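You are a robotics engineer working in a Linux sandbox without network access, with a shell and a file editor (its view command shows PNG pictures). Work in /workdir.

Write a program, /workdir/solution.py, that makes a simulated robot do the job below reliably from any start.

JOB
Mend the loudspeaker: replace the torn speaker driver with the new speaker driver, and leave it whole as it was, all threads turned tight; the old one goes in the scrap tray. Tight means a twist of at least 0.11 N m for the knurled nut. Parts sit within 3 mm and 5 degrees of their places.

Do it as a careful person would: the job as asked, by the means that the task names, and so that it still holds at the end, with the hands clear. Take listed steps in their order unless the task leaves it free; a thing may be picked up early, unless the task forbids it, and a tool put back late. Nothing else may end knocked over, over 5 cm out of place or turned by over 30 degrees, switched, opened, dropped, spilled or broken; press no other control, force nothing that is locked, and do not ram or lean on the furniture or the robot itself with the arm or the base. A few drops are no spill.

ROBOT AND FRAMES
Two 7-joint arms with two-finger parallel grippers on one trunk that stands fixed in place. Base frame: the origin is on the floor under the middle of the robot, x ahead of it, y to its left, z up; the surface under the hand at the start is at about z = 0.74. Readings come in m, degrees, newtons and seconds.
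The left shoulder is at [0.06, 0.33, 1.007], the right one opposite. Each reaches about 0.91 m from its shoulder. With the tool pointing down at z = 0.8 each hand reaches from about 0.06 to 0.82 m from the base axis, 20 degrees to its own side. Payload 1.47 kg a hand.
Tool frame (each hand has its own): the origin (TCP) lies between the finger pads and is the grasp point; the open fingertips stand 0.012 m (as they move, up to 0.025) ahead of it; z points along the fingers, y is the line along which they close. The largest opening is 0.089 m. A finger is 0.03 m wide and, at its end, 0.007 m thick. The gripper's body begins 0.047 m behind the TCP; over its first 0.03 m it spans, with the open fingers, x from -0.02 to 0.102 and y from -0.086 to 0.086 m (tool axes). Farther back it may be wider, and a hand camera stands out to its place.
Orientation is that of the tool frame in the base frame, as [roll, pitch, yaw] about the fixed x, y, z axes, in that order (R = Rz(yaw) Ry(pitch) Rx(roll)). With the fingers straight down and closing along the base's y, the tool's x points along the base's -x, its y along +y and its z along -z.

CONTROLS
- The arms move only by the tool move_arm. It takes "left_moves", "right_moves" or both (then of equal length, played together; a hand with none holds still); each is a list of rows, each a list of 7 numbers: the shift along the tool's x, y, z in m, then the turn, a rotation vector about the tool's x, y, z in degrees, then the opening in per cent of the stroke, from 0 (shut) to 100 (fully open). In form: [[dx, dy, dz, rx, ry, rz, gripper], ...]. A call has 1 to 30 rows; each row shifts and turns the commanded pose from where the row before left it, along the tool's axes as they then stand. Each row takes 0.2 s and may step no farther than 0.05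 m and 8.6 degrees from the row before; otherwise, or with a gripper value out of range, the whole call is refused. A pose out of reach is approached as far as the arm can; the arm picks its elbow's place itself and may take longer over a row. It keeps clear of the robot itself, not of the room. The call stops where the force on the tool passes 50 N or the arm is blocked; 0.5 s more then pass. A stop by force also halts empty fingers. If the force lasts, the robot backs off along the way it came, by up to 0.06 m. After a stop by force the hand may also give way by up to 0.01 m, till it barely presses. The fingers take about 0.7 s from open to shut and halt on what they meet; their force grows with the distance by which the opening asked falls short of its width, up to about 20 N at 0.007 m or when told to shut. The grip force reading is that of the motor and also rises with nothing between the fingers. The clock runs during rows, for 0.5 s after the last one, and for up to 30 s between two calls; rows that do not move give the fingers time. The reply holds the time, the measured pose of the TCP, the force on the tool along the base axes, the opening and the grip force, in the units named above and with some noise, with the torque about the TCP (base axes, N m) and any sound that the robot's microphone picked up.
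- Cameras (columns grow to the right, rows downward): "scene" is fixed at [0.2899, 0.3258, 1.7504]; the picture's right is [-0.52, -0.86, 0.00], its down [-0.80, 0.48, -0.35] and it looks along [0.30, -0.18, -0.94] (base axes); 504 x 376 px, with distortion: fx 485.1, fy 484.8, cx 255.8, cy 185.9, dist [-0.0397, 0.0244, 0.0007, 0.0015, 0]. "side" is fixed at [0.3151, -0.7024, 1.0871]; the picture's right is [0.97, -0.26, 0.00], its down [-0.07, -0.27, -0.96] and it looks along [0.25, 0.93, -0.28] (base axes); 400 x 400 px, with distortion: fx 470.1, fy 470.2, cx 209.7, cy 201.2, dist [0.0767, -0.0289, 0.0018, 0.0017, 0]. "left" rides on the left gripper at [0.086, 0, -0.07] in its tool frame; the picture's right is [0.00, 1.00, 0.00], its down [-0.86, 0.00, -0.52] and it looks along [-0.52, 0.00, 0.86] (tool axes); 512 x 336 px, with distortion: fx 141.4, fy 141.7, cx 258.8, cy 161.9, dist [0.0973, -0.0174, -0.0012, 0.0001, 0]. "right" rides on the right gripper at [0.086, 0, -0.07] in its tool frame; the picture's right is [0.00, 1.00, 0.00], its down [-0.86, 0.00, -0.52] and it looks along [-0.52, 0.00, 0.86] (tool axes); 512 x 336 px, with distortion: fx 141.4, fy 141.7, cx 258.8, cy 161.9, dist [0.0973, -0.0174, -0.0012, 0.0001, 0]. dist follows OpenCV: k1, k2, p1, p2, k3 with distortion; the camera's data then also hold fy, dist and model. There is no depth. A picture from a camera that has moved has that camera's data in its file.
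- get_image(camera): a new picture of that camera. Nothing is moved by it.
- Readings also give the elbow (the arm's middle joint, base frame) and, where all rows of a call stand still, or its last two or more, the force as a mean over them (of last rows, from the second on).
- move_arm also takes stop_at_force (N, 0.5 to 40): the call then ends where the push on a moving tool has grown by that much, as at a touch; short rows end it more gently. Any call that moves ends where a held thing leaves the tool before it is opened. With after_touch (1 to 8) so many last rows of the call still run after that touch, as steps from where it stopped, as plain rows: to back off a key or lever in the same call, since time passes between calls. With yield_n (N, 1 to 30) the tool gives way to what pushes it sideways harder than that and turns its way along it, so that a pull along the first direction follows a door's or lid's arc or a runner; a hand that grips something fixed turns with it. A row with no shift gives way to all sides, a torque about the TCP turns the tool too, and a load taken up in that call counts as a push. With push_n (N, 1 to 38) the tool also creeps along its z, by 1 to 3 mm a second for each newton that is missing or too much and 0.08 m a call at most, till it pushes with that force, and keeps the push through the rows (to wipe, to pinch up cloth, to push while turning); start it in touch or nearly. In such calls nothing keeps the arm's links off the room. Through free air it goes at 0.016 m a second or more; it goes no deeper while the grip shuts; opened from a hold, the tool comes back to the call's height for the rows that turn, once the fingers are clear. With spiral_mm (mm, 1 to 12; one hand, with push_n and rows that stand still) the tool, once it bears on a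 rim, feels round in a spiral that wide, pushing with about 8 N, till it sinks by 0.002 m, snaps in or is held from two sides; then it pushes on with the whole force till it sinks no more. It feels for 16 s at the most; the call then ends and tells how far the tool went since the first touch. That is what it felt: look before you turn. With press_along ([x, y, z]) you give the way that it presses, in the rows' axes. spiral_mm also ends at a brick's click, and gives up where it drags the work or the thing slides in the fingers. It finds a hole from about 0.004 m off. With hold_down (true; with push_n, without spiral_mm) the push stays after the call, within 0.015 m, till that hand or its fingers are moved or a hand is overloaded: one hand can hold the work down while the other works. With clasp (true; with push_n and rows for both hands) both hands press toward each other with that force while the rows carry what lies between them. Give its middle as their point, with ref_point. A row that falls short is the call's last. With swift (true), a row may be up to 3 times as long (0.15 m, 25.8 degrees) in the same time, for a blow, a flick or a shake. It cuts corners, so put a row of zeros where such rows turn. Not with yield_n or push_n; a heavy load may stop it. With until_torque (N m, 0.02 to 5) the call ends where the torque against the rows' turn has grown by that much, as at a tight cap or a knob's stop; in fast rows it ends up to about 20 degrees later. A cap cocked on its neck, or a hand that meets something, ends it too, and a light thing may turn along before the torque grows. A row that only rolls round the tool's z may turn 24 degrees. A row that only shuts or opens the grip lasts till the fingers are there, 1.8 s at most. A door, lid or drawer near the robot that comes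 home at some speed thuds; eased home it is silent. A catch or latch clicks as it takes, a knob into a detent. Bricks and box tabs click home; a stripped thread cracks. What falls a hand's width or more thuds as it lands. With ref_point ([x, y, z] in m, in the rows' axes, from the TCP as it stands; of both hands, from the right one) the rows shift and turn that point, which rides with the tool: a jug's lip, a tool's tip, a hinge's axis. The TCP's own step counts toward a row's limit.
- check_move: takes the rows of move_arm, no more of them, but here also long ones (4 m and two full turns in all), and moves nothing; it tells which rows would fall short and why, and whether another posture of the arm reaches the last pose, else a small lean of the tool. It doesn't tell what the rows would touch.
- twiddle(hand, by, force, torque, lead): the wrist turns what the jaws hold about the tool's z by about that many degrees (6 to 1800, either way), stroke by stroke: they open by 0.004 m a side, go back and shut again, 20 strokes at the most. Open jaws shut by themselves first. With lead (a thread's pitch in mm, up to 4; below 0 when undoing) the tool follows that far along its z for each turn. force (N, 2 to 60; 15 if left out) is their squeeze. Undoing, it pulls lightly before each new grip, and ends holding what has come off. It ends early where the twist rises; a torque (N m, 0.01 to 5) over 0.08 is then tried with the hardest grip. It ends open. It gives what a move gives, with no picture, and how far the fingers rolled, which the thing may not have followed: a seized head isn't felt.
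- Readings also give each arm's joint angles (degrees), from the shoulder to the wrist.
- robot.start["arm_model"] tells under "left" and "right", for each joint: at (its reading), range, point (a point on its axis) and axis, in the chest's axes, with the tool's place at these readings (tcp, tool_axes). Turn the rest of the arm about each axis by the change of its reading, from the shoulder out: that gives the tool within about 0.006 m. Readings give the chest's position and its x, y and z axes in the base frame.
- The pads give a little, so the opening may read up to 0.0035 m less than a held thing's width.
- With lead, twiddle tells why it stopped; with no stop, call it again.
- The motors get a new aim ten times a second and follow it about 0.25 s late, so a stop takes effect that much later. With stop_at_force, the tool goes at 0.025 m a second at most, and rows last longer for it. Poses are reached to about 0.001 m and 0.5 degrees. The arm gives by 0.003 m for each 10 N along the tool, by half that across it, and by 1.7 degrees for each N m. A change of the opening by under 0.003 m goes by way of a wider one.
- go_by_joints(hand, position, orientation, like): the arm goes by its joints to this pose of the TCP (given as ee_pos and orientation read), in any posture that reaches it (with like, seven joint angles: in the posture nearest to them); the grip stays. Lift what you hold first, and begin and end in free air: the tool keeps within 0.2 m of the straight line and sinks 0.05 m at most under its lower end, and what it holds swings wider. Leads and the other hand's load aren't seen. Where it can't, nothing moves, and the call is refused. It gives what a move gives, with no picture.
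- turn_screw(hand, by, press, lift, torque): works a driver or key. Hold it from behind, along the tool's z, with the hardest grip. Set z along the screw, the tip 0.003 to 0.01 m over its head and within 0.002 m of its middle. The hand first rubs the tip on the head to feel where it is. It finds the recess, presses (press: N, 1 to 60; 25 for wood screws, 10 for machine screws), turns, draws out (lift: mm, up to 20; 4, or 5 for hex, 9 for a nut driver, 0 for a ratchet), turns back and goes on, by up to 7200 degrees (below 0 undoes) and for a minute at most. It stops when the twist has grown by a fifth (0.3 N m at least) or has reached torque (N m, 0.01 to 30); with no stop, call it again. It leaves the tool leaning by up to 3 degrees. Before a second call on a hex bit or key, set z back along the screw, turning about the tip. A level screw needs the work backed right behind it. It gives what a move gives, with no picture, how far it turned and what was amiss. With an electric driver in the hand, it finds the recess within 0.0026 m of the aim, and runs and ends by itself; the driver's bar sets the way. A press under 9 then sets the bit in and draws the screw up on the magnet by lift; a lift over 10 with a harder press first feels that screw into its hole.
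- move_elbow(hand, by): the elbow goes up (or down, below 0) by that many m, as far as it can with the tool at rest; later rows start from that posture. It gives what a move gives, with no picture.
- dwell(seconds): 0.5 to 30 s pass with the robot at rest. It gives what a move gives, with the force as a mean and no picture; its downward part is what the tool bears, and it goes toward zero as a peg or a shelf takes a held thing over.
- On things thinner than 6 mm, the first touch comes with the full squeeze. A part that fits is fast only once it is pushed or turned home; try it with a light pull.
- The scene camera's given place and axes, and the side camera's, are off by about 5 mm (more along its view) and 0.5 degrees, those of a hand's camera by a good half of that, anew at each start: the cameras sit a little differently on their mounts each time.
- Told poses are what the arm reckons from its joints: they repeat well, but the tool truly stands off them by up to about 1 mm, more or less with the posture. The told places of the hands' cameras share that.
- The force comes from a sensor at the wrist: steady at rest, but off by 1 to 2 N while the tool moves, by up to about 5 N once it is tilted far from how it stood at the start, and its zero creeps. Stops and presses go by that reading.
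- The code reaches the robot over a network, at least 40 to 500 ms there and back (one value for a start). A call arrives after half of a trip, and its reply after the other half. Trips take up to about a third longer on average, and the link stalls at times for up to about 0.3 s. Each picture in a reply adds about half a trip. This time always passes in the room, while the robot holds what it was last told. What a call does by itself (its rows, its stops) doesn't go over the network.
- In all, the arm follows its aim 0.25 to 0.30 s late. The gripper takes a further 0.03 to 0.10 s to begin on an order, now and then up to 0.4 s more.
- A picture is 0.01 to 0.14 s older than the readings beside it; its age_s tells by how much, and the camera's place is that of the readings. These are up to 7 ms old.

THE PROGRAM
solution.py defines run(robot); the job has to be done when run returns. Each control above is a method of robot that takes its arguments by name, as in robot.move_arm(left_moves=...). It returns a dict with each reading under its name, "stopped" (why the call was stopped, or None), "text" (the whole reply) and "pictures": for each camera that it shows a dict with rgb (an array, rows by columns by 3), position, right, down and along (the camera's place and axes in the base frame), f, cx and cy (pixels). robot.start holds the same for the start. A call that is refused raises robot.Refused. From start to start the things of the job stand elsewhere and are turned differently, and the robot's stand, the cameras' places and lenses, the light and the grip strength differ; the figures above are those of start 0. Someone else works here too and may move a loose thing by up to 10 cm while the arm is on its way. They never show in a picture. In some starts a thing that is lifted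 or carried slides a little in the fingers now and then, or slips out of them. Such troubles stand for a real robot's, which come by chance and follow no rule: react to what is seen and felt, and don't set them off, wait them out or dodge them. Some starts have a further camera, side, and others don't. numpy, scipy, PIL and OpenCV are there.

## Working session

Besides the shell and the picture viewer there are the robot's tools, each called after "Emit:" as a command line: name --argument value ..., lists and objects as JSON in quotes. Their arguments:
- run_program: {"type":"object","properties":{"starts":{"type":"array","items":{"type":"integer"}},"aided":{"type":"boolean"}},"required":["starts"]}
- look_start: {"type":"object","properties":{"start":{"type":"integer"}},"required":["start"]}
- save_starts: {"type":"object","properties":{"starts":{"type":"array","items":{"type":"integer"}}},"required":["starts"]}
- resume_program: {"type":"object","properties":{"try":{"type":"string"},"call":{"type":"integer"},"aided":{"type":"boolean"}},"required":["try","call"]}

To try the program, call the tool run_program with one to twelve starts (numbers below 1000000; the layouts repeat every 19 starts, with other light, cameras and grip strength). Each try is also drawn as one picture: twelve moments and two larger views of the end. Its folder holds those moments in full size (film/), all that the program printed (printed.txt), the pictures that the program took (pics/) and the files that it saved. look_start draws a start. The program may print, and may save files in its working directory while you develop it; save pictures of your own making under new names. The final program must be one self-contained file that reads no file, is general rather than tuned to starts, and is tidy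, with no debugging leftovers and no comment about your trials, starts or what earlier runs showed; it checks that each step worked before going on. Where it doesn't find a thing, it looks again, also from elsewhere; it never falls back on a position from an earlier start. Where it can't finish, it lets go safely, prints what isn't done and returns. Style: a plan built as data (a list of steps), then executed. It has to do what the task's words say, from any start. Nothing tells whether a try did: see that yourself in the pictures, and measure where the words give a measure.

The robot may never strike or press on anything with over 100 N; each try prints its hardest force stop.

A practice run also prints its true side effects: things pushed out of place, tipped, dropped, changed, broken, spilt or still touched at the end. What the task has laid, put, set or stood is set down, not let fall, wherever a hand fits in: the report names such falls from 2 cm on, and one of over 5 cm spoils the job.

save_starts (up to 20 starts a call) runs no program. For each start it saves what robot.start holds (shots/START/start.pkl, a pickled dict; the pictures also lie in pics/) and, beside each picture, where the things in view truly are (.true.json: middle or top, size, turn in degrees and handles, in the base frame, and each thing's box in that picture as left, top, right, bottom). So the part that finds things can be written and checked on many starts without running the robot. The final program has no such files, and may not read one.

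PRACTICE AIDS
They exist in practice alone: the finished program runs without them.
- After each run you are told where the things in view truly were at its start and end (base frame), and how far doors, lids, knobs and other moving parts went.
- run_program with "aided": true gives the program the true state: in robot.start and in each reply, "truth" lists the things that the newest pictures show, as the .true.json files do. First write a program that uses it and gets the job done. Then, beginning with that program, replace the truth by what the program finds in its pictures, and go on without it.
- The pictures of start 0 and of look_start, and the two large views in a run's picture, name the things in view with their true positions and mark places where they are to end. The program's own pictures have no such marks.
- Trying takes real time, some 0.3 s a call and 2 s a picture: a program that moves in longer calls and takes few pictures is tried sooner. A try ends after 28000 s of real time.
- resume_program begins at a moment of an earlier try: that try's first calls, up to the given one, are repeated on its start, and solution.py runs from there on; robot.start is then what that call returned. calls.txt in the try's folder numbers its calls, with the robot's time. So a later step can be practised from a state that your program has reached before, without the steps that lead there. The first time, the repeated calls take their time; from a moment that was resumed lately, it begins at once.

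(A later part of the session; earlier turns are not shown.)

```bash
cd /workdir && cat parts/4_job.py
```

```text
# ------------------------------------------------------------------------------------- the job

SURVEY_STATIONS = [
    {"right": [(0.45, -0.20, 90)], "left": [(0.45, 0.05, -90), (0.45, 0.38, -90)]},
    {"right": [(0.52, -0.30, -90)], "left": [(0.52, 0.20, 90), (0.52, 0.52, 90)]}]
HAND_FOOTPRINT = box(-0.04, 0.105, 0.09, 0.02)[0]
NUT_SPOTS = np.sign(STUDS) * (0.033, 0.040)
NUT_OPENING = 0.022
NUT_GRIP = BAFFLE + 0.039
NUT_FREE = NUT_GRIP + 0.012
SWING = 288.0
TIGHT = 0.13


class Job:
    def __init__(self, robot):
        self.robot = robot
        self.arms = [Arm(robot, "left"), Arm(robot, "right")]
        self.surveys, self.views = 0, []
        self.places = {}
        self.rests_at = {CABINET.name: BAFFLE, GRILLE.name: BAFFLE, TORN_DRIVER.name: BAFFLE,
                         NEW_DRIVER.name: TABLE + MAGNET + 0.002, SCRAP_TRAY.name: TABLE}
        self.cabinet_look = CLOSED_CABINET

    # ---- looking

    @property
    def cabinet(self):
        return self.places[CABINET.name]

    def on_cabinet(self, point, height):
        return from_place(self.cabinet, (*point, height - BAFFLE))

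    def survey(self):
        """Picture the whole table from both hands and from the scene camera; each time from elsewhere."""
        stations = SURVEY_STATIONS[self.surveys % len(SURVEY_STATIONS)]
        self.surveys, self.views = self.surveys + 1, []
        for arm in self.arms[::-1]:
            arm.rest()
        for arm in self.arms[::-1]:
            for x, y, yaw in stations[arm.side]:
                arm.travel((x, y, 1.06), yaw)
                self.views.append(arm.look())
            arm.rest()
        self.views.append(View(self.robot.get_image(camera="scene")["pictures"]["scene"]))

    def best_match(self, views, thing, **window):
        """The best place for a thing in any of the pictures, or None."""
        height, best = self.rests_at[thing.name], (0.0, None)
        for view in views:
            place, score = search(view, thing, height, **window)
            if score > 0.3:
                fit = refine([view], thing, place)
                best = max(best, (score * fit.share, fit.place), key=lambda entry: entry[0])
        return best[1] if best[0] > 0.22 else None

    def remember(self, thing, place):
        """Note a place. A thing whose ends look alike is taken to have turned as little as possible."""
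        before = self.places.get(thing.name)
        if thing.name != CABINET.name and before is not None and abs(wrap(place[3] - before[3])) > 90:
            place = place + (0, 0, 0, 180)
        self.places[thing.name] = place
        return place

    def find(self, thing, afresh=False):
        """Find a thing in the survey pictures, taking new ones if it is not there."""
        for attempt in range(3):
            if afresh or attempt:
                self.survey()
            place = self.best_match(self.views, thing)
            if place is not None:
                return self.remember(thing, place)
        raise Setback(f"the {thing.name} is not to be seen")

    def work_with(self, arm):
        for other in self.arms:
            if other is not arm:
                other.rest()
        if arm.aim[2] > 1.02:
            arm.travel((0.42, 0.25 * arm.sign, 1.0), 0.0)
        return arm

    def glance(self, arm, thing):
        """Look for a thing near its last place from where the hand is. Returns how far it is from there."""
        before = self.places[thing.name]
        place = self.best_match([arm.look()], thing, middle=before, half=(0.12, 0.12), step=0.003)
        if place is None:
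            return np.inf
        place = self.remember(thing, place)
        return max(np.linalg.norm(place[:2] - before[:2]), 0.001 * abs(wrap(place[3] - before[3])))

    def spot(self, arm, thing):
        """Go over a thing, wherever it has got to, and measure its place from there."""
        for _ in range(5):
            place = self.places[thing.name]
            self.work_with(arm).hover(place, 0.92, arm.easy_yaw(place, place[3]))
            moved = self.glance(arm, thing)
            if moved < 0.02:
                return self.places[thing.name]
            if moved == np.inf:
                self.find(thing, afresh=True)
        raise Setback(f"the {thing.name} is not where it was seen")

    def sight_cabinet(self, view=None):
        """Bring the cabinet's place up to date from a picture of the working hand."""
        view = view or self.arm.look()
        fit = refine([view], self.cabinet_look, self.cabinet, spans=(5, 3, 2, 2))
        if fit.share < 0.5:
            place, _ = search(view, CABINET, BAFFLE, self.cabinet, (0.12, 0.12), 0.003)
            fit = refine([view], self.cabinet_look, place)
        if fit.share < 0.5 or abs(wrap(fit.place[3] - self.cabinet[3])) > 60:
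            raise Setback("the cabinet is not where it was")
        self.remember(CABINET, fit.place)
        return view

    def over_cabinet(self, height=0.89):
        """Go over the driver's seat, in line with the cabinet, and look."""
        arm = self.work_with(self.arm)
        for _ in range(3):
            before = self.cabinet
            arm.hover(before, height, arm.easy_yaw(before, before[3]))
            view = self.sight_cabinet()
            if np.linalg.norm(self.cabinet[:2] - before[:2]) < 0.01:
                return view
        raise Setback("the cabinet does not stay put")

    def calibrate(self, height):
        """Find how the camera sits on the working hand, by looking at the cabinet from all round."""
        arm, views = self.arm, []
        for twist, along in ((-135, 0.0), (-45, 0.05), (45, -0.05), (135, 0.0)):
            point = self.on_cabinet((along, 0), height)
            arm.hover(point, height, arm.bearing(point) + twist)
            views.append(arm.look())
        fit = refine(views, self.cabinet_look, self.cabinet, spans=(8, 6, 4, 2.5, 2, 2), calibrate=True)
        if fit.share < 0.6:
            arm.mount[:] = 0.0
            raise Setback("the pictures of the cabinet do not agree")
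        self.remember(CABINET, fit.place)

    def free_spot(self, thing, arms, near):
        """A pose (x, y, z, yaw of the tool) at which the arms can set a thing down on the bare mat."""
        step, margin = 0.005, 30
        points = grid((0.58, 0.12), 0.55, 0.75, step) + (0, 0, TABLE)
        body = np.append(self.on_cabinet((0.032, 0), BAFFLE), self.cabinet[3])
        footprints = [(body, CABINET.size)] + [
            (self.places[other.name], other.size) for other in (GRILLE, NEW_DRIVER, TORN_DRIVER, SCRAP_TRAY)
            if other is not thing and other.name in self.places]
        room = mat_clearance(self.views, points, step, footprints)
        off_cabinet = outside(body, CABINET.size, points)
        inner = points[margin:-margin, margin:-margin]
        length, width = np.divide(thing.size, 2)
        outline = np.vstack([box(-length, length, width, 0.015)[0], line(-length, length),
                             box(-0.016, 0.016, width + 0.02, 0.015)[0]])

        def least(field, shape, yaw):
            cells = margin + np.round(shape @ about_z(yaw)[:2, :2].T / step).astype(int)
            return np.min([field[i:i + inner.shape[0], j:j + inner.shape[1]] for i, j in cells], axis=0)

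        usable = np.ones(inner.shape[:2], bool)
        for arm in arms:
            distance = np.linalg.norm(inner[..., :2] - arm.shoulder[:2], axis=-1)
            usable &= (distance > 0.27) & (distance < REACH - 0.01)
        way = np.linalg.norm(inner[..., :2] - near[:2], axis=-1)
        best = (0.0, None)
        for yaw in range(-130, 131, 10):
            clearance = np.minimum(least(room, outline, yaw), least(off_cabinet, HAND_FOOTPRINT, yaw))
            bearing = np.degrees(np.arctan2(*(inner[..., :2] - arms[0].shoulder[:2]).T[::-1])).T
            fits = usable & (clearance > 0.008) & (np.abs(yaw - bearing) < 140)
            merit = np.where(fits, 0.1 + np.minimum(clearance, 0.04) - 0.04 * way, 0.0)
            i, j = np.unravel_index(merit.argmax(), merit.shape)
            best = max(best, (merit[i, j], np.append(inner[i, j], yaw)), key=lambda entry: entry[0])
        if best[1] is None:
            raise Setback(f"there is no room on the mat for the {thing.name}")
        return best[1]

    # ---- taking and setting down the grille and the drivers

    def check_hold(self, arm, thing):
        if not 0.035 < arm.read("grip_width") < thing.size[1] + 0.003:
            raise Setback(f"the {thing.name} is not in the fingers")

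    def take(self, arm, thing, depth, yaw=None):
        """Grip a thing across its middle with the fingertips `depth` under its origin, and raise it a little."""
        width = thing.size[1]
        arm.fingers(width + 0.024)
        for _ in range(4):
            place = self.spot(arm, thing)
            tool_yaw = self.grip_yaw(arm, place, yaw)
            arm.hover(place, place[2] + 0.075, tool_yaw)
            if self.glance(arm, thing) < 0.008:
                break
        else:
            raise Setback(f"the {thing.name} does not stay put")
        place = self.places[thing.name]
        tool_yaw += wrap(2 * (place[3] - tool_yaw)) / 2
        grip = place[2] - depth + fingertips(width)
        arm.glide([*place[:2], grip + 0.035], tool_yaw)
        if arm.lower(grip, 4.0, 0.005):
            raise Setback(f"the fingers struck something beside the {thing.name}")
        arm.fingers(0.0)
        self.check_hold(arm, thing)
        arm.rise(grip + 0.015, step=0.005)
        self.check_hold(arm, thing)
        return np.append(np.array([0, 0, place[2] - grip]), wrap(place[3] - tool_yaw))

    def grip_yaw(self, arm, place, wanted):
        """Of the two ways round to grip a thing, the one that suits the wrist and clears the cabinet."""
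        body = np.append(self.on_cabinet((0.032, 0), BAFFLE), self.cabinet[3])

        def merit(yaw):
            hand = from_place(np.append(place[:3], yaw), np.pad(HAND_FOOTPRINT, ((0, 0), (0, 1))))
            twist = abs(wrap(yaw - arm.bearing(place)))
            clear = place[2] > BAFFLE - 0.01 or outside(body, CABINET.size, hand).min() > 0.005
            return twist < 160, clear, wanted is not None and abs(wrap(yaw - wanted)) < 90, -twist

        return wrap(max((place[3], place[3] + 180), key=merit))

    def carry(self, arm, thing, point, yaw):
        arm.rise(CLEAR_HEIGHT)
        self.check_hold(arm, thing)
        arm.hover(point, CLEAR_HEIGHT, yaw)
        self.check_hold(arm, thing)

    def set_down(self, arm, thing, held, point, yaw, rest):
        """Carry a held thing to a point and lower it till it stands there, its origin at height `rest`."""
        self.carry(arm, thing, point, yaw)
        grip = rest - held[2]
        arm.glide([*point[:2], grip + 0.035], yaw)
        self.check_hold(arm, thing)
        touched = arm.lower(grip - 0.006, 2.5, 0.004)
        self.check_hold(arm, thing)
        if not touched or arm.aim[2] > grip + 0.016:
            raise Setback(f"the {thing.name} does not come to rest where it should")
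        self.let_go(arm, thing)
        self.rests_at[thing.name] = rest
        self.places[thing.name] = np.array([*point[:2], rest, yaw + held[3]])

    def let_go(self, arm, thing):
        arm.fingers(thing.size[1] + 0.016)
        arm.rise(arm.aim[2] + 0.05)

    # ---- nuts

    def grip_nut_on_stud(self, stud, twist):
        """Put the open fingers round a nut on its stud, with the wrist at this twist."""
        arm = self.arm
        arm.fingers(NUT_OPENING)
        self.over_cabinet()
        point = self.on_cabinet(stud, NUT_GRIP)
        arm.hover(point, NUT_GRIP + 0.025, arm.bearing(point) + twist)
        arm.glide(point + (0, 0, 0.016))
        if arm.lower(NUT_GRIP):
            raise Setback("the fingers struck something beside the nut")

    def check_nut_held(self):
        if not 0.009 < self.arm.read("grip_width") < 0.016:
            raise Setback("the nut is not in the fingers")

    def turn_nut(self, angle, back=0.0, per_row=24.0, **options):
        """One stroke: open and turn the wrist back by `back`, shut, and turn the nut by `angle`."""
        arm, rows = self.arm, []
        if back:
            arm.opening = NUT_OPENING
            rows += [arm.row()] + arm.rows_turning(back)
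        arm.opening = 0.0
        if arm.play(rows + [arm.row()]):
            raise Setback("the wrist was stopped as it turned back")
        self.check_nut_held()
        return arm.play(arm.rows_turning(angle, per_row), **options)

    def nut_is_caught(self):
        """Pull lightly at the held nut. If its thread holds, go back; if not, stay 2.5 mm higher."""
        arm = self.arm
        start, before = arm.aim, arm.load()
        arm.move(start + (0, 0, 0.0025))
        caught = before - arm.load() > 2.0
        if caught:
            arm.move(start)
        return caught

    # ---- the steps of the plan

    def get_bearings(self):
        self.survey()
        for thing in (CABINET, NEW_DRIVER, SCRAP_TRAY):
            self.find(thing)
        self.arm = arm = min(self.arms, key=lambda arm: max(
            arm.distance(self.on_cabinet(stud, BAFFLE)) for stud in STUDS))
        self.spot(arm, CABINET)
        arm.fingers(0.0)
        top = BAFFLE + GRILLE_HEIGHT + fingertips(0.0)
        arm.glide(self.on_cabinet((0, 0), top + 0.012))
        if not arm.lower(top - 0.010, 2.0, 0.002):
            raise Setback("the fingers did not find the top of the grille")
        arm.datum[2] += arm.aim[2] - top
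        arm.aim[2] = top
        arm.rise(CLEAR_HEIGHT)
        arm.fingers(STROKE)
        self.calibrate(0.93)

    def remove_grille(self):
        self.places.setdefault(GRILLE.name, self.cabinet)
        spot = self.free_spot(GRILLE, [self.arm], self.cabinet)
        held = self.take(self.arm, GRILLE, -0.005)
        self.cabinet_look = OPEN_CABINET
        self.set_down(self.arm, GRILLE, held, spot, spot[3], TABLE)

    def study_cabinet(self):
        self.arm.fingers(STROKE)
        self.over_cabinet()
        self.calibrate(0.89)

    def remove_nut(self, index):
        arm = self.arm
        self.grip_nut_on_stud(STUDS[index], -SWING / 2)
        for stroke in range(16):
            if self.turn_nut(SWING, back=-SWING if stroke else 0.0):
                raise Setback("the wrist was stopped as it undid the nut")
            if stroke >= 6 and not self.nut_is_caught() and not self.nut_is_caught():
                break
        else:
            raise Setback("the nut does not come off")
        arm.rise(NUT_FREE, step=0.003)
        self.check_nut_held()
        arm.glide(self.on_cabinet(NUT_SPOTS[index], NUT_FREE), step=0.01)
        self.check_nut_held()
        touched = arm.lower(BAFFLE + 0.026, 1.5, 0.002)
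        self.check_nut_held()
        if not touched:
            raise Setback("the nut did not come to stand on the baffle")
        arm.fingers(NUT_OPENING)
        arm.rise(0.88)

    def lift_out_torn_driver(self):
        arm = self.arm
        self.places.setdefault(TORN_DRIVER.name, self.cabinet)
        return self.take(arm, TORN_DRIVER, -0.0005)

    def scrap_torn_driver(self):
        arm = self.arm
        tray = self.places[SCRAP_TRAY.name]
        if arm.distance(tray) > REACH:
            other = self.arms[1 - self.arms.index(arm)]
            spot = self.free_spot(TORN_DRIVER, [arm, other], self.cabinet)
            held = self.lift_out_torn_driver()
            self.set_down(arm, TORN_DRIVER, held, spot, spot[3], TABLE + MAGNET)
            arm = other
            tray = self.spot(arm, SCRAP_TRAY)
            held = self.take(arm, TORN_DRIVER, 0.006)
        else:
            tray = self.spot(arm, SCRAP_TRAY)
            held = self.lift_out_torn_driver()
        self.set_down(arm, TORN_DRIVER, held, tray, arm.easy_yaw(tray, tray[3]), TABLE + 0.004 + MAGNET)
        if self.glance(arm, TORN_DRIVER) > 0.02:
            raise Setback("the torn driver is not in the scrap tray")

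    def align_held(self, thing, held, height):
        """Look at a held thing and at the cabinet, and bring it over its seat, its origin at this height."""
        arm = self.arm
        view = self.sight_cabinet()
        tool = arm.place()
        guess = np.append(from_place(tool, held[:3]), tool[3] + held[3])
        fit = refine([view], thing, guess, play=(0.004, 0.001, 0.005, 0.005, 0.03, 0.03), spans=(9, 6, 4, 2.5, 2))
        if fit.share < 0.5:
            raise Setback(f"the {thing.name} does not sit in the fingers as it should")
        held = np.append(into_place(tool, fit.place[:3]), wrap(fit.place[3] - tool[3]))
        yaw = tool[3] + wrap(2 * (self.cabinet[3] - fit.place[3])) / 2
        arm.glide(self.on_cabinet((0, 0), height) - about_z(yaw) @ held[:3], yaw)
        return held

    def fit_new_driver(self):
        arm = self.arm
        held = self.take(arm, NEW_DRIVER, 0.006)
        self.carry(arm, NEW_DRIVER, self.cabinet, arm.easy_yaw(self.cabinet, self.cabinet[3]))
        held = self.align_held(NEW_DRIVER, held, BAFFLE + MAGNET + 0.012)
        for attempt in range(6):
            held = self.align_held(NEW_DRIVER, held, BAFFLE + STUD_HEIGHT + 0.006)
            on_studs = BAFFLE + STUD_HEIGHT - held[2]
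            arm.lower(BAFFLE + 0.018, 2.5, 0.002)
            self.check_hold(arm, NEW_DRIVER)
            if arm.aim[2] > on_studs - 0.003:
                arm.play([arm.row()] * 3, push_n=4, spiral_mm=2)
            if arm.aim[2] < on_studs - 0.003:
                break
            arm.rise(on_studs + 0.006)
        else:
            raise Setback("the new driver does not go over the studs")
        self.let_go(arm, NEW_DRIVER)
        self.rests_at[NEW_DRIVER.name] = BAFFLE
        self.places[NEW_DRIVER.name] = self.cabinet
        view = self.over_cabinet()
        fit = refine([view], NEW_DRIVER, self.cabinet, play=(0.003, 0.003, 0.005, 0.01, 0.03, 0.03), spans=(9, 6, 4, 2.5, 2))
        if fit.share < 0.5 or np.linalg.norm(fit.place[:3] - self.cabinet[:3]) > 0.003 or fit.tilt > 2:
            raise Setback("the new driver does not lie flat on the baffle")

    def fit_nut(self, index):
        arm = self.arm
        arm.fingers(NUT_OPENING + 0.004)
        self.over_cabinet()
        spot = self.on_cabinet(NUT_SPOTS[index], BAFFLE + NUT_HEIGHT)
        arm.hover(spot, 0.885, arm.bearing(spot) + SWING / 2)
        view = self.sight_cabinet()
        spot, contrast = find_bore(view, self.on_cabinet(NUT_SPOTS[index], BAFFLE + NUT_HEIGHT), 0.007)
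        if contrast < 0.3:
            raise Setback("the nut is not where it was put")
        grip = BAFFLE + 0.032
        arm.glide([*spot[:2], grip + 0.018])
        if arm.lower(grip):
            raise Setback("the fingers struck something beside the nut")
        arm.fingers(0.0)
        self.check_nut_held()
        slack = arm.place()[:2] - spot[:2]
        slack = arm.axes[:2, 0] * (arm.axes[:2, 0] @ slack)
        on_tip = grip + STUD_HEIGHT
        arm.rise(on_tip + 0.008, step=0.005)
        for attempt in range(4):
            stud = self.on_cabinet(STUDS[index], on_tip + 0.008)
            arm.glide(stud + (*slack, 0), arm.bearing(stud) + SWING / 2, step=0.01)
            self.check_nut_held()
            arm.lower(on_tip - 0.007, 2.0, 0.002)
            if arm.aim[2] > on_tip - 0.003:
                arm.play([arm.row()] * 3, push_n=3, spiral_mm=2)
            self.check_nut_held()
            arm.move(arm.aim - (0, 0, 0.001), pointing_down(arm.yaw))
            self.turn_nut(-SWING)
            if self.nut_is_caught():
                return
            arm.rise(on_tip + 0.008, step=0.003)
            self.sight_cabinet()
        raise Setback("the nut does not take the thread")

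    def tighten_nut(self, index):
        arm = self.arm
        arm.fingers(NUT_OPENING)
        arm.rise(0.88)
        self.grip_nut_on_stud(STUDS[index], SWING / 2)
        start = arm.yaw
        for stroke in range(14):
            back = (start - arm.yaw) % 360 if stroke else 0.0
            if self.turn_nut(-SWING, back, until_torque=0.06):
                break
        else:
            raise Setback("the nut does not come down on the driver")
        for _ in range(4):
            self.turn_nut(-135, (start - arm.yaw) % 360, per_row=8)
            if "torque" in (self.turn_nut(-90, (start - arm.yaw) % 360, per_row=4, until_torque=TIGHT) or ""):
                break
        else:
            raise Setback("the nut does not come tight")
        arm.fingers(NUT_OPENING)
        arm.rise(0.88)

    def fit_grille(self):
        arm = self.arm
        self.over_cabinet()
        yaw = arm.easy_yaw(self.cabinet, self.cabinet[3])
        held = self.take(arm, GRILLE, -0.005, self.places[GRILLE.name][3] + yaw - self.cabinet[3])
        self.carry(arm, GRILLE, self.cabinet, yaw)
        held = self.align_held(GRILLE, held, BAFFLE + 0.034)
        for attempt in range(4):
            held = self.align_held(GRILLE, held, BAFFLE + 0.025)
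            seated = BAFFLE - held[2]
            arm.lower(seated + 0.007, 3.0, 0.003)
            if arm.aim[2] < seated + 0.009:
                arm.lower(seated - 0.003, 6.0, 0.002)
                break
            arm.rise(seated + 0.025)
        else:
            raise Setback("the grille does not go over the nuts")
        self.check_hold(arm, GRILLE)
        self.let_go(arm, GRILLE)
        self.rests_at[GRILLE.name] = BAFFLE
        self.places[GRILLE.name] = self.cabinet

    def stand_clear(self):
        for arm in self.arms:
            arm.rest()
```

```bash
cd /workdir && ls runs | tail -20; ls runs/016_start5 | head -100; grep -n "=====\|!!!!!" runs/016_start5/log.txt; sed -n 1,110p runs/016_start5/log.txt | cut -c1-260
```

```text
014_start0
014_start1
014_start2
014_start3
014_start4
014_start5
014_start6
014_start7
014_start8
014_start9
015_start10
015_start11
015_start12
015_start13
015_start14
015_start15
015_start16
015_start17
015_start18
016_start5
calls.txt
film
film.png
log.txt
pics
printed.txt
solution.py
state00.pkl
state01.pkl
state02.pkl
state03.pkl
state04.pkl
state05.pkl
state06.pkl
state07.pkl
state08.pkl
v001_right.pkl
v002_left.pkl
v003_left.pkl
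v004_scene.pkl
v005_left.pkl
v006_left.pkl
v007_left.pkl
v008_left.pkl
v009_left.pkl
v010_left.pkl
v011_left.pkl
v012_left.pkl
v013_left.pkl
v014_left.pkl
v015_left.pkl
v016_left.pkl
v017_left.pkl
v018_left.pkl
v019_left.pkl
v020_left.pkl
v021_left.pkl
v022_left.pkl
v023_left.pkl
v024_left.pkl
v025_left.pkl
v026_left.pkl
v027_left.pkl
1:===== 0 find the loudspeaker, the new driver and the scrap tray after call 0
62:===== 1 take the grille off after call 36
83:===== 2 measure the open cabinet after call 52
106:===== 3 take nut 1 off after call 72
154:===== 4 take nut 2 off after call 118
204:===== 5 take nut 3 off after call 166
248:===== 6 take nut 4 off after call 208
298:===== 7 put the torn driver in the scrap tray after call 256
332:===== 8 put the new driver in after call 281
356:!!!!! Setback('the cabinet is not where it was')
===== 0 find the loudspeaker, the new driver and the scrap tray after call 0
1 1.1 r rise<rest<survey  [0.5033, -0.0163, 1.0299] [-179.9, 0.0, -179.8] F [0.1, 0.2, -0.8] w 0.0887 0.0  
2 4.1 r travel<rest<survey  [0.2495, -0.5502, 1.0796] [-180.0, 0.1, -0.3] F [0.2, -0.1, -0.8] w 0.0887 0.0  
3 9.4 l travel<rest<survey  [0.2499, 0.5498, 1.0802] [-179.8, 0.1, 0.1] F [0.3, -0.1, -0.1] w 0.0887 0.1  
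4 12.0 r travel<survey<get_bearings  [0.4504, -0.1992, 1.0602] [-179.8, 0.0, 90.0] F [-0.1, -0.5, -0.8] w 0.0887 0.0  
5 PIC 1 right survey<get_bearings<action cabinet:[([0.583,0.189,0.783],-102.0,0)] new:[([0.552,0.443,0.765],-76.0,0)] grille:[([0.59,0.22,0.828],-102.0,0)]
6 15.1 r travel<rest<survey  [0.2501, -0.5503, 1.0803] [-179.9, -0.2, 0.0] F [0.2, -0.2, -0.7] w 0.0887 0.0  
7 18.0 l travel<survey<get_bearings  [0.4498, 0.0495, 1.06] [-180.0, 0.0, -90.2] F [0.4, 0.1, -0.1] w 0.0887 0.1  
8 PIC 2 left survey<get_bearings<action cabinet:[([0.583,0.189,0.783],-102.0,0)] new:[([0.552,0.443,0.765],-76.0,0)] grille:[([0.59,0.22,0.828],-102.0,0)]
9 21.4 l travel<survey<get_bearings  [0.4509, 0.3794, 1.0601] [180.0, 0.0, -90.0] F [0.2, -0.1, 0.2] w 0.0887 0.0  
10 PIC 3 left survey<get_bearings<action cabinet:[([0.583,0.189,0.783],-102.0,0)] new:[([0.552,0.443,0.765],-76.0,0)] grille:[([0.59,0.22,0.828],-102.0,0)]
11 24.0 l travel<rest<survey  [0.2503, 0.5494, 1.0799] [-179.9, -0.3, 0.2] F [0.1, -0.1, 0.1] w 0.0887 0.0  
12 PIC 4 scene survey<get_bearings<action cabinet:[([0.583,0.189,0.783],-102.0,0)] new:[([0.552,0.443,0.765],-76.0,0)] grille:[([0.59,0.22,0.828],-102.0,0)]
     search cabinet [  0.272   0.008   0.815 -76.   ] 0.15
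     search cabinet [   0.588    0.22     0.815 -100.   ] 0.80
     refine cabinet [   0.5894    0.2205    0.815  -102.055 ] tilt 0.0 share 0.96 n 219
     search cabinet [ 0.576  0.16   0.815 80.   ] 0.30
     refine cabinet [ 0.5772  0.1573  0.815  78.5447] tilt 0.0 share 0.73 n 109
     search cabinet [   0.58     0.224    0.815 -100.   ] 0.92
     refine cabinet [   0.5828    0.2249    0.815  -101.7794] tilt 0.0 share 0.83 n 233
     search new driver [  0.272  -0.008   0.772 -24.   ] 0.10
     search new driver [  0.552   0.444   0.772 -76.   ] 0.59
     refine new driver [  0.5518   0.4432   0.772  -76.2984] tilt 0.0 share 0.83 n 187
     search new driver [  0.552   0.444   0.772 108.   ] 0.97
     refine new driver [  0.552    0.4433   0.772  104.1527] tilt 0.0 share 0.92 n 206
     search new driver [  0.544   0.448   0.772 -76.   ] 0.94
     refine new driver [  0.5455   0.4489   0.772  -75.9833] tilt 0.0 share 0.96 n 214
     search scrap tray [   0.52    -0.096    0.74  -132.   ] 0.77
     refine scrap tray [   0.5196   -0.0975    0.74   -130.0729] tilt 0.0 share 0.59 n 107
     search scrap tray [ 0.52  -0.092  0.74  52.   ] 0.59
     refine scrap tray [ 0.5212 -0.1     0.74   51.2534] tilt 0.0 share 1.00 n 138
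     search scrap tray [ 0.772  0.136  0.74  -4.   ] 0.05
     search scrap tray [   0.512   -0.096    0.74  -132.   ] 1.00
     refine scrap tray [   0.5142   -0.0949    0.74   -128.6726] tilt 0.0 share 0.68 n 149
13 29.5 l travel<work_with<spot  [0.4213, 0.2488, 1.0] [-179.8, 0.1, 0.0] F [0.2, 0.1, 0.3] w 0.0887 0.0  
14 32.0 l glide<hover<spot  [0.4197, 0.25, 0.9997] [-179.9, 0.3, 77.2] F [0.0, -0.2, 0.0] w 0.0887 0.0  
15 34.1 l glide<hover<spot  [0.5895, 0.22, 0.9193] [-179.9, 0.0, 77.8] F [0.0, 0.2, -0.3] w 0.0887 0.1  
16 PIC 5 left glance<spot<get_bearings cabinet:[([0.583,0.189,0.783],-102.0,0)] new:[([0.552,0.443,0.765],-76.0,0)] grille:[([0.59,0.22,0.828],-102.0,0)]
     search cabinet [   0.5924    0.2205    0.815  -100.    ] 0.71
     refine cabinet [   0.5944    0.2205    0.815  -101.8664] tilt 0.0 share 0.90 n 254
17 36.6 l fingers<get_bearings<action  [0.5891, 0.2203, 0.9197] [180.0, 0.0, 77.8] F [-0.1, 0.0, -0.07] w 0.0 23.0  
18 37.9 l glide<get_bearings<action  [0.5948, 0.2202, 0.8771] [180.0, 0.0, 77.8] F [-0.3, -0.2, 0.2] w 0.0 22.9  
19 40.4 l lower<get_bearings<action {'stop_at_force': 2.0} [0.5946, 0.2201, 0.866] [180.0, 0.0, 77.8] F [-0.1, 0.0, 0.7] w 0.0 22.0  row 8 TOUCH 
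20 41.8 l rise<get_bearings<action  [0.5942, 0.2205, 0.9106] [180.0, 0.0, 77.8] F [0.0, 0.4, -0.2] w 0.0 22.1  
21 43.5 l fingers<get_bearings<action  [0.5941, 0.2204, 0.911] [180.0, 0.0, 77.8] F [-0.02, 0.09, -0.05] w 0.0887 0.1  
22 44.6 l rise<hover<calibrate  [0.5941, 0.2204, 0.911] [180.0, 0.0, 77.8] F [-0.04, 0.07, -0.06] w 0.0887 0.1  
23 47.6 l glide<hover<calibrate  [0.5943, 0.221, 0.9109] [-179.9, 0.1, -146.7] F [-0.2, -0.1, -0.2] w 0.0887 0.1  
24 48.7 l glide<hover<calibrate  [0.5939, 0.2207, 0.9304] [-179.9, 0.2, -146.5] F [-0.1, 0.1, 0.1] w 0.0887 0.0  
25 50.6 l travel<hover<calibrate  [0.5947, 0.2202, 0.9316] [-180.0, 0.1, -146.7] F [-0.2, 0.2, -0.1] w 0.0887 0.1  
26 PIC 6 left calibrate<get_bearings<action cabinet:[([0.583,0.189,0.783],-102.0,0)] new:[([0.552,0.443,0.765],-76.0,0)] grille:[([0.59,0.22,0.828],-102.0,0)]
27 52.9 l glide<hover<calibrate  [0.5946, 0.2203, 0.9308] [179.9, 0.1, -56.2] F [-0.2, 0.3, 0.0] w 0.0887 0.0  
28 54.2 l glide<hover<calibrate  [0.5843, 0.172, 0.931] [179.9, 0.1, -61.6] F [-0.2, 0.1, 0.1] w 0.0887 0.0  
29 PIC 7 left calibrate<get_bearings<action cabinet:[([0.583,0.189,0.783],-102.0,0)] new:[([0.552,0.443,0.765],-76.0,0)] grille:[([0.59,0.22,0.828],-102.0,0)]
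30 56.5 l glide<hover<calibrate  [0.5842, 0.1715, 0.9312] [179.8, 0.0, 28.4] F [0.1, 0.2, 0.1] w 0.0887 0.0  
31 58.1 l glide<hover<calibrate  [0.6047, 0.2686, 0.9308] [179.9, 0.0, 38.4] F [-0.4, 0.0, -0.1] w 0.0887 0.1  
32 59.6 l travel<hover<calibrate  [0.6045, 0.2689, 0.9308] [-179.9, -0.1, 38.5] F [-0.4, 0.0, -0.1] w 0.0887 0.0  
33 PIC 8 left calibrate<get_bearings<action cabinet:[([0.583,0.189,0.783],-102.0,0)] new:[([0.552,0.443,0.765],-76.0,0)] grille:[([0.59,0.22,0.828],-102.0,0)]
34 62.0 l glide<hover<calibrate  [0.6045, 0.2687, 0.9312] [-179.8, 0.2, 128.6] F [-0.3, 0.3, -0.1] w 0.0887 0.1  
35 63.3 l glide<hover<calibrate  [0.5938, 0.221, 0.9311] [-180.0, -0.3, 123.4] F [-0.3, 0.1, 0.2] w 0.0887 0.1  
36 PIC 9 left calibrate<get_bearings<action cabinet:[([0.583,0.189,0.783],-102.0,0)] new:[([0.552,0.443,0.765],-76.0,0)] grille:[([0.59,0.22,0.828],-102.0,0)]
     refine cabinet [   0.5909    0.2208    0.815  -102.0255] tilt 0.0 share 0.86 n 1292 mount [ 0.0036  0.0012  0.0023  0.0085 -0.0007 -0.0046]
===== 1 take the grille off after call 36
37 65.5 l fingers<take<remove_grille  [0.5938, 0.2208, 0.9309] [-179.9, -0.2, 123.4] F [-0.11, 0.04, -0.08] w 0.0828 0.0  
38 66.8 l glide<hover<spot  [0.5944, 0.2196, 0.9312] [179.9, 0.2, 77.8] F [-0.3, 0.3, -0.1] w 0.0828 0.1  
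39 67.9 l glide<hover<spot  [0.5908, 0.2205, 0.9215] [179.9, 0.2, 78.1] F [-0.1, 0.0, 0.2] w 0.0828 0.0  
40 PIC 10 left glance<spot<take cabinet:[([0.583,0.189,0.783],-102.0,0)] new:[([0.552,0.443,0.765],-76.0,0)] grille:[([0.59,0.22,0.828],-102.0,0)]
     search grille [   0.5939    0.2238    0.815  -104.    ] 0.65
     refine grille [   0.5913    0.2229    0.815  -102.0209] tilt 0.0 share 0.88 n 145
41 69.6 l glide<hover<take  [0.5911, 0.2228, 0.8916] [-180.0, 0.2, 78.1] F [-0.5, 0.2, -0.5] w 0.0828 0.0  
42 PIC 11 left glance<take<remove_grille cabinet:[([0.583,0.189,0.783],-102.0,0)] new:[([0.552,0.443,0.765],-76.0,0)] grille:[([0.59,0.22,0.828],-102.0,0)]
     search grille [ 0.5943  0.2229  0.815  76.    ] 0.66
     refine grille [ 0.5913  0.2226  0.815  77.8356] tilt 0.0 share 0.54 n 89
43 71.4 l glide<take<remove_grille  [0.5912, 0.2227, 0.8771] [-180.0, 0.2, 78.1] F [-0.2, -0.2, 0.1] w 0.0828 0.0  
44 73.9 l lower<take<remove_grille {'stop_at_force': 4.0} [0.5913, 0.2229, 0.8417] [-180.0, 0.2, 78.1] F [-0.2, 0.0, 0.3] w 0.0828 0.1  
45 75.9 l fingers<take<remove_grille  [0.5909, 0.223, 0.8422] [-179.9, 0.1, 77.8] F [-0.74, 0.09, 0.53] w 0.0592 27.8  
46 77.7 l rise<take<remove_grille  [0.5918, 0.2221, 0.8574] [-179.9, 0.1, 77.7] F [-0.1, 0.0, -0.6] w 0.0592 27.4  ['heard: pop']
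47 79.0 l rise<carry<set_down  [0.5912, 0.2223, 0.9112] [-179.8, 0.1, 77.7] F [-0.3, 0.0, -0.6] w 0.0592 27.5  
48 81.7 l glide<hover<carry  [0.411, 0.2602, 0.9114] [179.8, 0.0, 80.0] F [-0.1, 0.1, -0.5] w 0.0592 27.5  
49 83.3 l glide<set_down<remove_grille  [0.4109, 0.26, 0.8025] [179.8, -0.1, 80.0] F [-0.5, -0.2, -0.4] w 0.0592 27.6  
50 86.4 l lower<set_down<remove_grille {'stop_at_force': 2.5} [0.4106, 0.2601, 0.7668] [179.9, -0.1, 80.0] F [0.0, -0.1, -0.1] w 0.0592 27.6  row 11 TOUCH 
51 88.6 l fingers<let_go<set_down  [0.4106, 0.26, 0.7668] [179.9, -0.1, 80.0] F [-0.16, 0.0, 0.2] w 0.0753 0.1  
52 90.0 l rise<let_go<set_down  [0.4104, 0.2601, 0.8162] [179.8, -0.1, 80.0] F [0.2, -0.1, -0.2] w 0.0753 0.1  
===== 2 measure the open cabinet after call 52
53 91.3 l fingers<study_cabinet<action  [0.4104, 0.2598, 0.8165] [179.8, -0.1, 80.0] F [-0.05, -0.08, -0.09] w 0.0887 0.1  
54 92.6 l rise<hover<over_cabinet  [0.4094, 0.2603, 0.891] [179.7, 0.0, 79.9] F [0.6, 0.0, 0.0] w 0.0887 0.0  
55 93.7 l rise<hover<over_cabinet  [0.41, 0.2595, 0.9108] [179.8, 0.0, 79.9] F [0.1, 0.2, 0.1] w 0.0887 0.1  
56 95.7 l glide<hover<over_cabinet  [0.5912, 0.2205, 0.9107] [-179.9, -0.2, 77.9] F [0.1, 0.1, 0.2] w 0.0887 0.1  
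57 96.8 l glide<hover<over_cabinet  [0.5912, 0.2202, 0.8905] [-180.0, -0.2, 77.9] F [0.1, 0.1, 0.1] w 0.0887 0.0  
58 PIC 12 left sight_cabinet<over_cabinet<study_cabinet cabinet:[([0.583,0.189,0.783],-102.0,0)] new:[([0.552,0.443,0.765],-76.0,0)] nut:[([0.586,0.284,0.826],-102.0,0),([0.619,0.277,0.826],-102.0,0),([0.561,0.163,0.826],-102.0,0),([0.594,0.156,0.826],-102.0,0
     refine cabinet [   0.5912    0.222     0.815  -102.103 ] tilt 0.0 share 0.69 n 280
59 100.5 l glide<hover<calibrate  [0.591, 0.221, 0.8905] [179.9, 0.1, -146.9] F [-0.4, 0.1, -0.2] w 0.0887 0.1  
60 101.6 l glide<hover<calibrate  [0.5914, 0.2223, 0.8903] [179.9, 0.1, -146.7] F [-0.4, -0.2, 0.0] w 0.0887 0.1  
61 103.2 l travel<hover<calibrate  [0.5913, 0.2221, 0.8915] [-180.0, -0.1, -146.3] F [0.0, 0.0, 0.0] w 0.0887 0.1  
62 PIC 13 left calibrate<study_cabinet<action cabinet:[([0.583,0.189,0.783],-102.0,0)] new:[([0.552,0.443,0.765],-76.0,0)] nut:[([0.586,0.284,0.826],-102.0,0),([0.619,0.277,0.826],-102.0,0),([0.561,0.163,0.826],-102.0,0),([0.594,0.156,0.826],-102.0,0)] grille:
63 105.5 l glide<hover<calibrate  [0.5914, 0.2228, 0.8914] [179.8, -0.2, -56.2] F [0.1, 0.3, 0.1] w 0.0887 0.1  
64 106.9 l glide<hover<calibrate  [0.5808, 0.173, 0.8913] [179.8, -0.1, -61.7] F [-0.1, 0.2, -0.1] w 0.0887 0.1  
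65 PIC 14 left calibrate<study_cabinet<action cabinet:[([0.583,0.189,0.783],-102.0,0)] new:[([0.552,0.443,0.765],-76.0,0)] nut:[([0.586,0.284,0.826],-102.0,0),([0.561,0.163,0.826],-102.0,0),([0.594,0.156,0.826],-102.0,0)] grille:[([0.41,0.257,0.753],-100.0,0)]
66 109.2 l glide<hover<calibrate  [0.5809, 0.1733, 0.8912] [179.8, 0.1, 28.6] F [-0.1, -0.1, 0.0] w 0.0887 0.1  
67 110.7 l glide<hover<calibrate  [0.6014, 0.2705, 0.8911] [179.9, 0.1, 38.7] F [0.0, -0.3, 0.0] w 0.0887 0.0  
68 112.3 l travel<hover<calibrate  [0.6014, 0.2707, 0.8914] [-179.9, -0.1, 38.7] F [-0.2, -0.1, 0.0] w 0.0887 0.1  
69 PIC 15 left calibrate<study_cabinet<action cabinet:[([0.583,0.189,0.783],-102.0,0)] new:[([0.552,0.443,0.765],-76.0,0)] nut:[([0.586,0.284,0.826],-102.0,0),([0.619,0.277,0.826],-102.0,0),([0.561,0.163,0.826],-102.0,0)] grille:[([0.41,0.257,0.753],-100.0,0)]
70 114.7 l glide<hover<calibrate  [0.6015, 0.2708, 0.8906] [-179.9, -0.2, 129.0] F [0.1, 0.0, 0.0] w 0.0887 0.1  
71 116.0 l glide<hover<calibrate  [0.5911, 0.2222, 0.8906] [-180.0, -0.2, 123.5] F [0.3, 0.3, -0.1] w 0.0887 0.0  
72 PIC 16 left calibrate<study_cabinet<action cabinet:[([0.583,0.189,0.783],-102.0,0)] new:[([0.552,0.443,0.765],-76.0,0)] nut:[([0.586,0.284,0.826],-102.0,0),([0.619,0.277,0.826],-102.0,0),([0.561,0.163,0.826],-102.0,0),([0.594,0.156,0.826],-102.0,0)] grille:
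     refine cabinet [   0.591     0.2216    0.815  -101.9295] tilt 0.0 share 0.97 n 1116 mount [ 0.0039  0.0023  0.0007  0.0107 -0.0017 -0.002 ]
===== 3 take nut 1 off after call 72
73 118.4 l fingers<grip_nut_on_stud<remove_nut  [0.591, 0.222, 0.8906] [-180.0, -0.2, 123.5] F [-0.05, 0.06, -0.07] w 0.0223 0.2  
74 119.7 l glide<hover<over_cabinet  [0.591, 0.2223, 0.8908] [-180.0, -0.3, 78.1] F [-0.4, 0.2, -0.1] w 0.0223 0.0  
75 120.8 l glide<hover<over_cabinet  [0.5913, 0.2214, 0.8905] [180.0, -0.2, 78.2] F [-0.1, 0.0, 0.0] w 0.0223 0.2  
76 PIC 17 left sight_cabinet<over_cabinet<grip_nut_on_stud cabinet:[([0.583,0.189,0.783],-102.0,0)] new:[([0.552,0.443,0.765],-76.0,0)] nut:[([0.586,0.284,0.826],-102.0,0),([0.619,0.277,0.826],-102.0,0),([0.561,0.163,0.826],-102.0,0),([0.594,0.156,0.826],-102.
```

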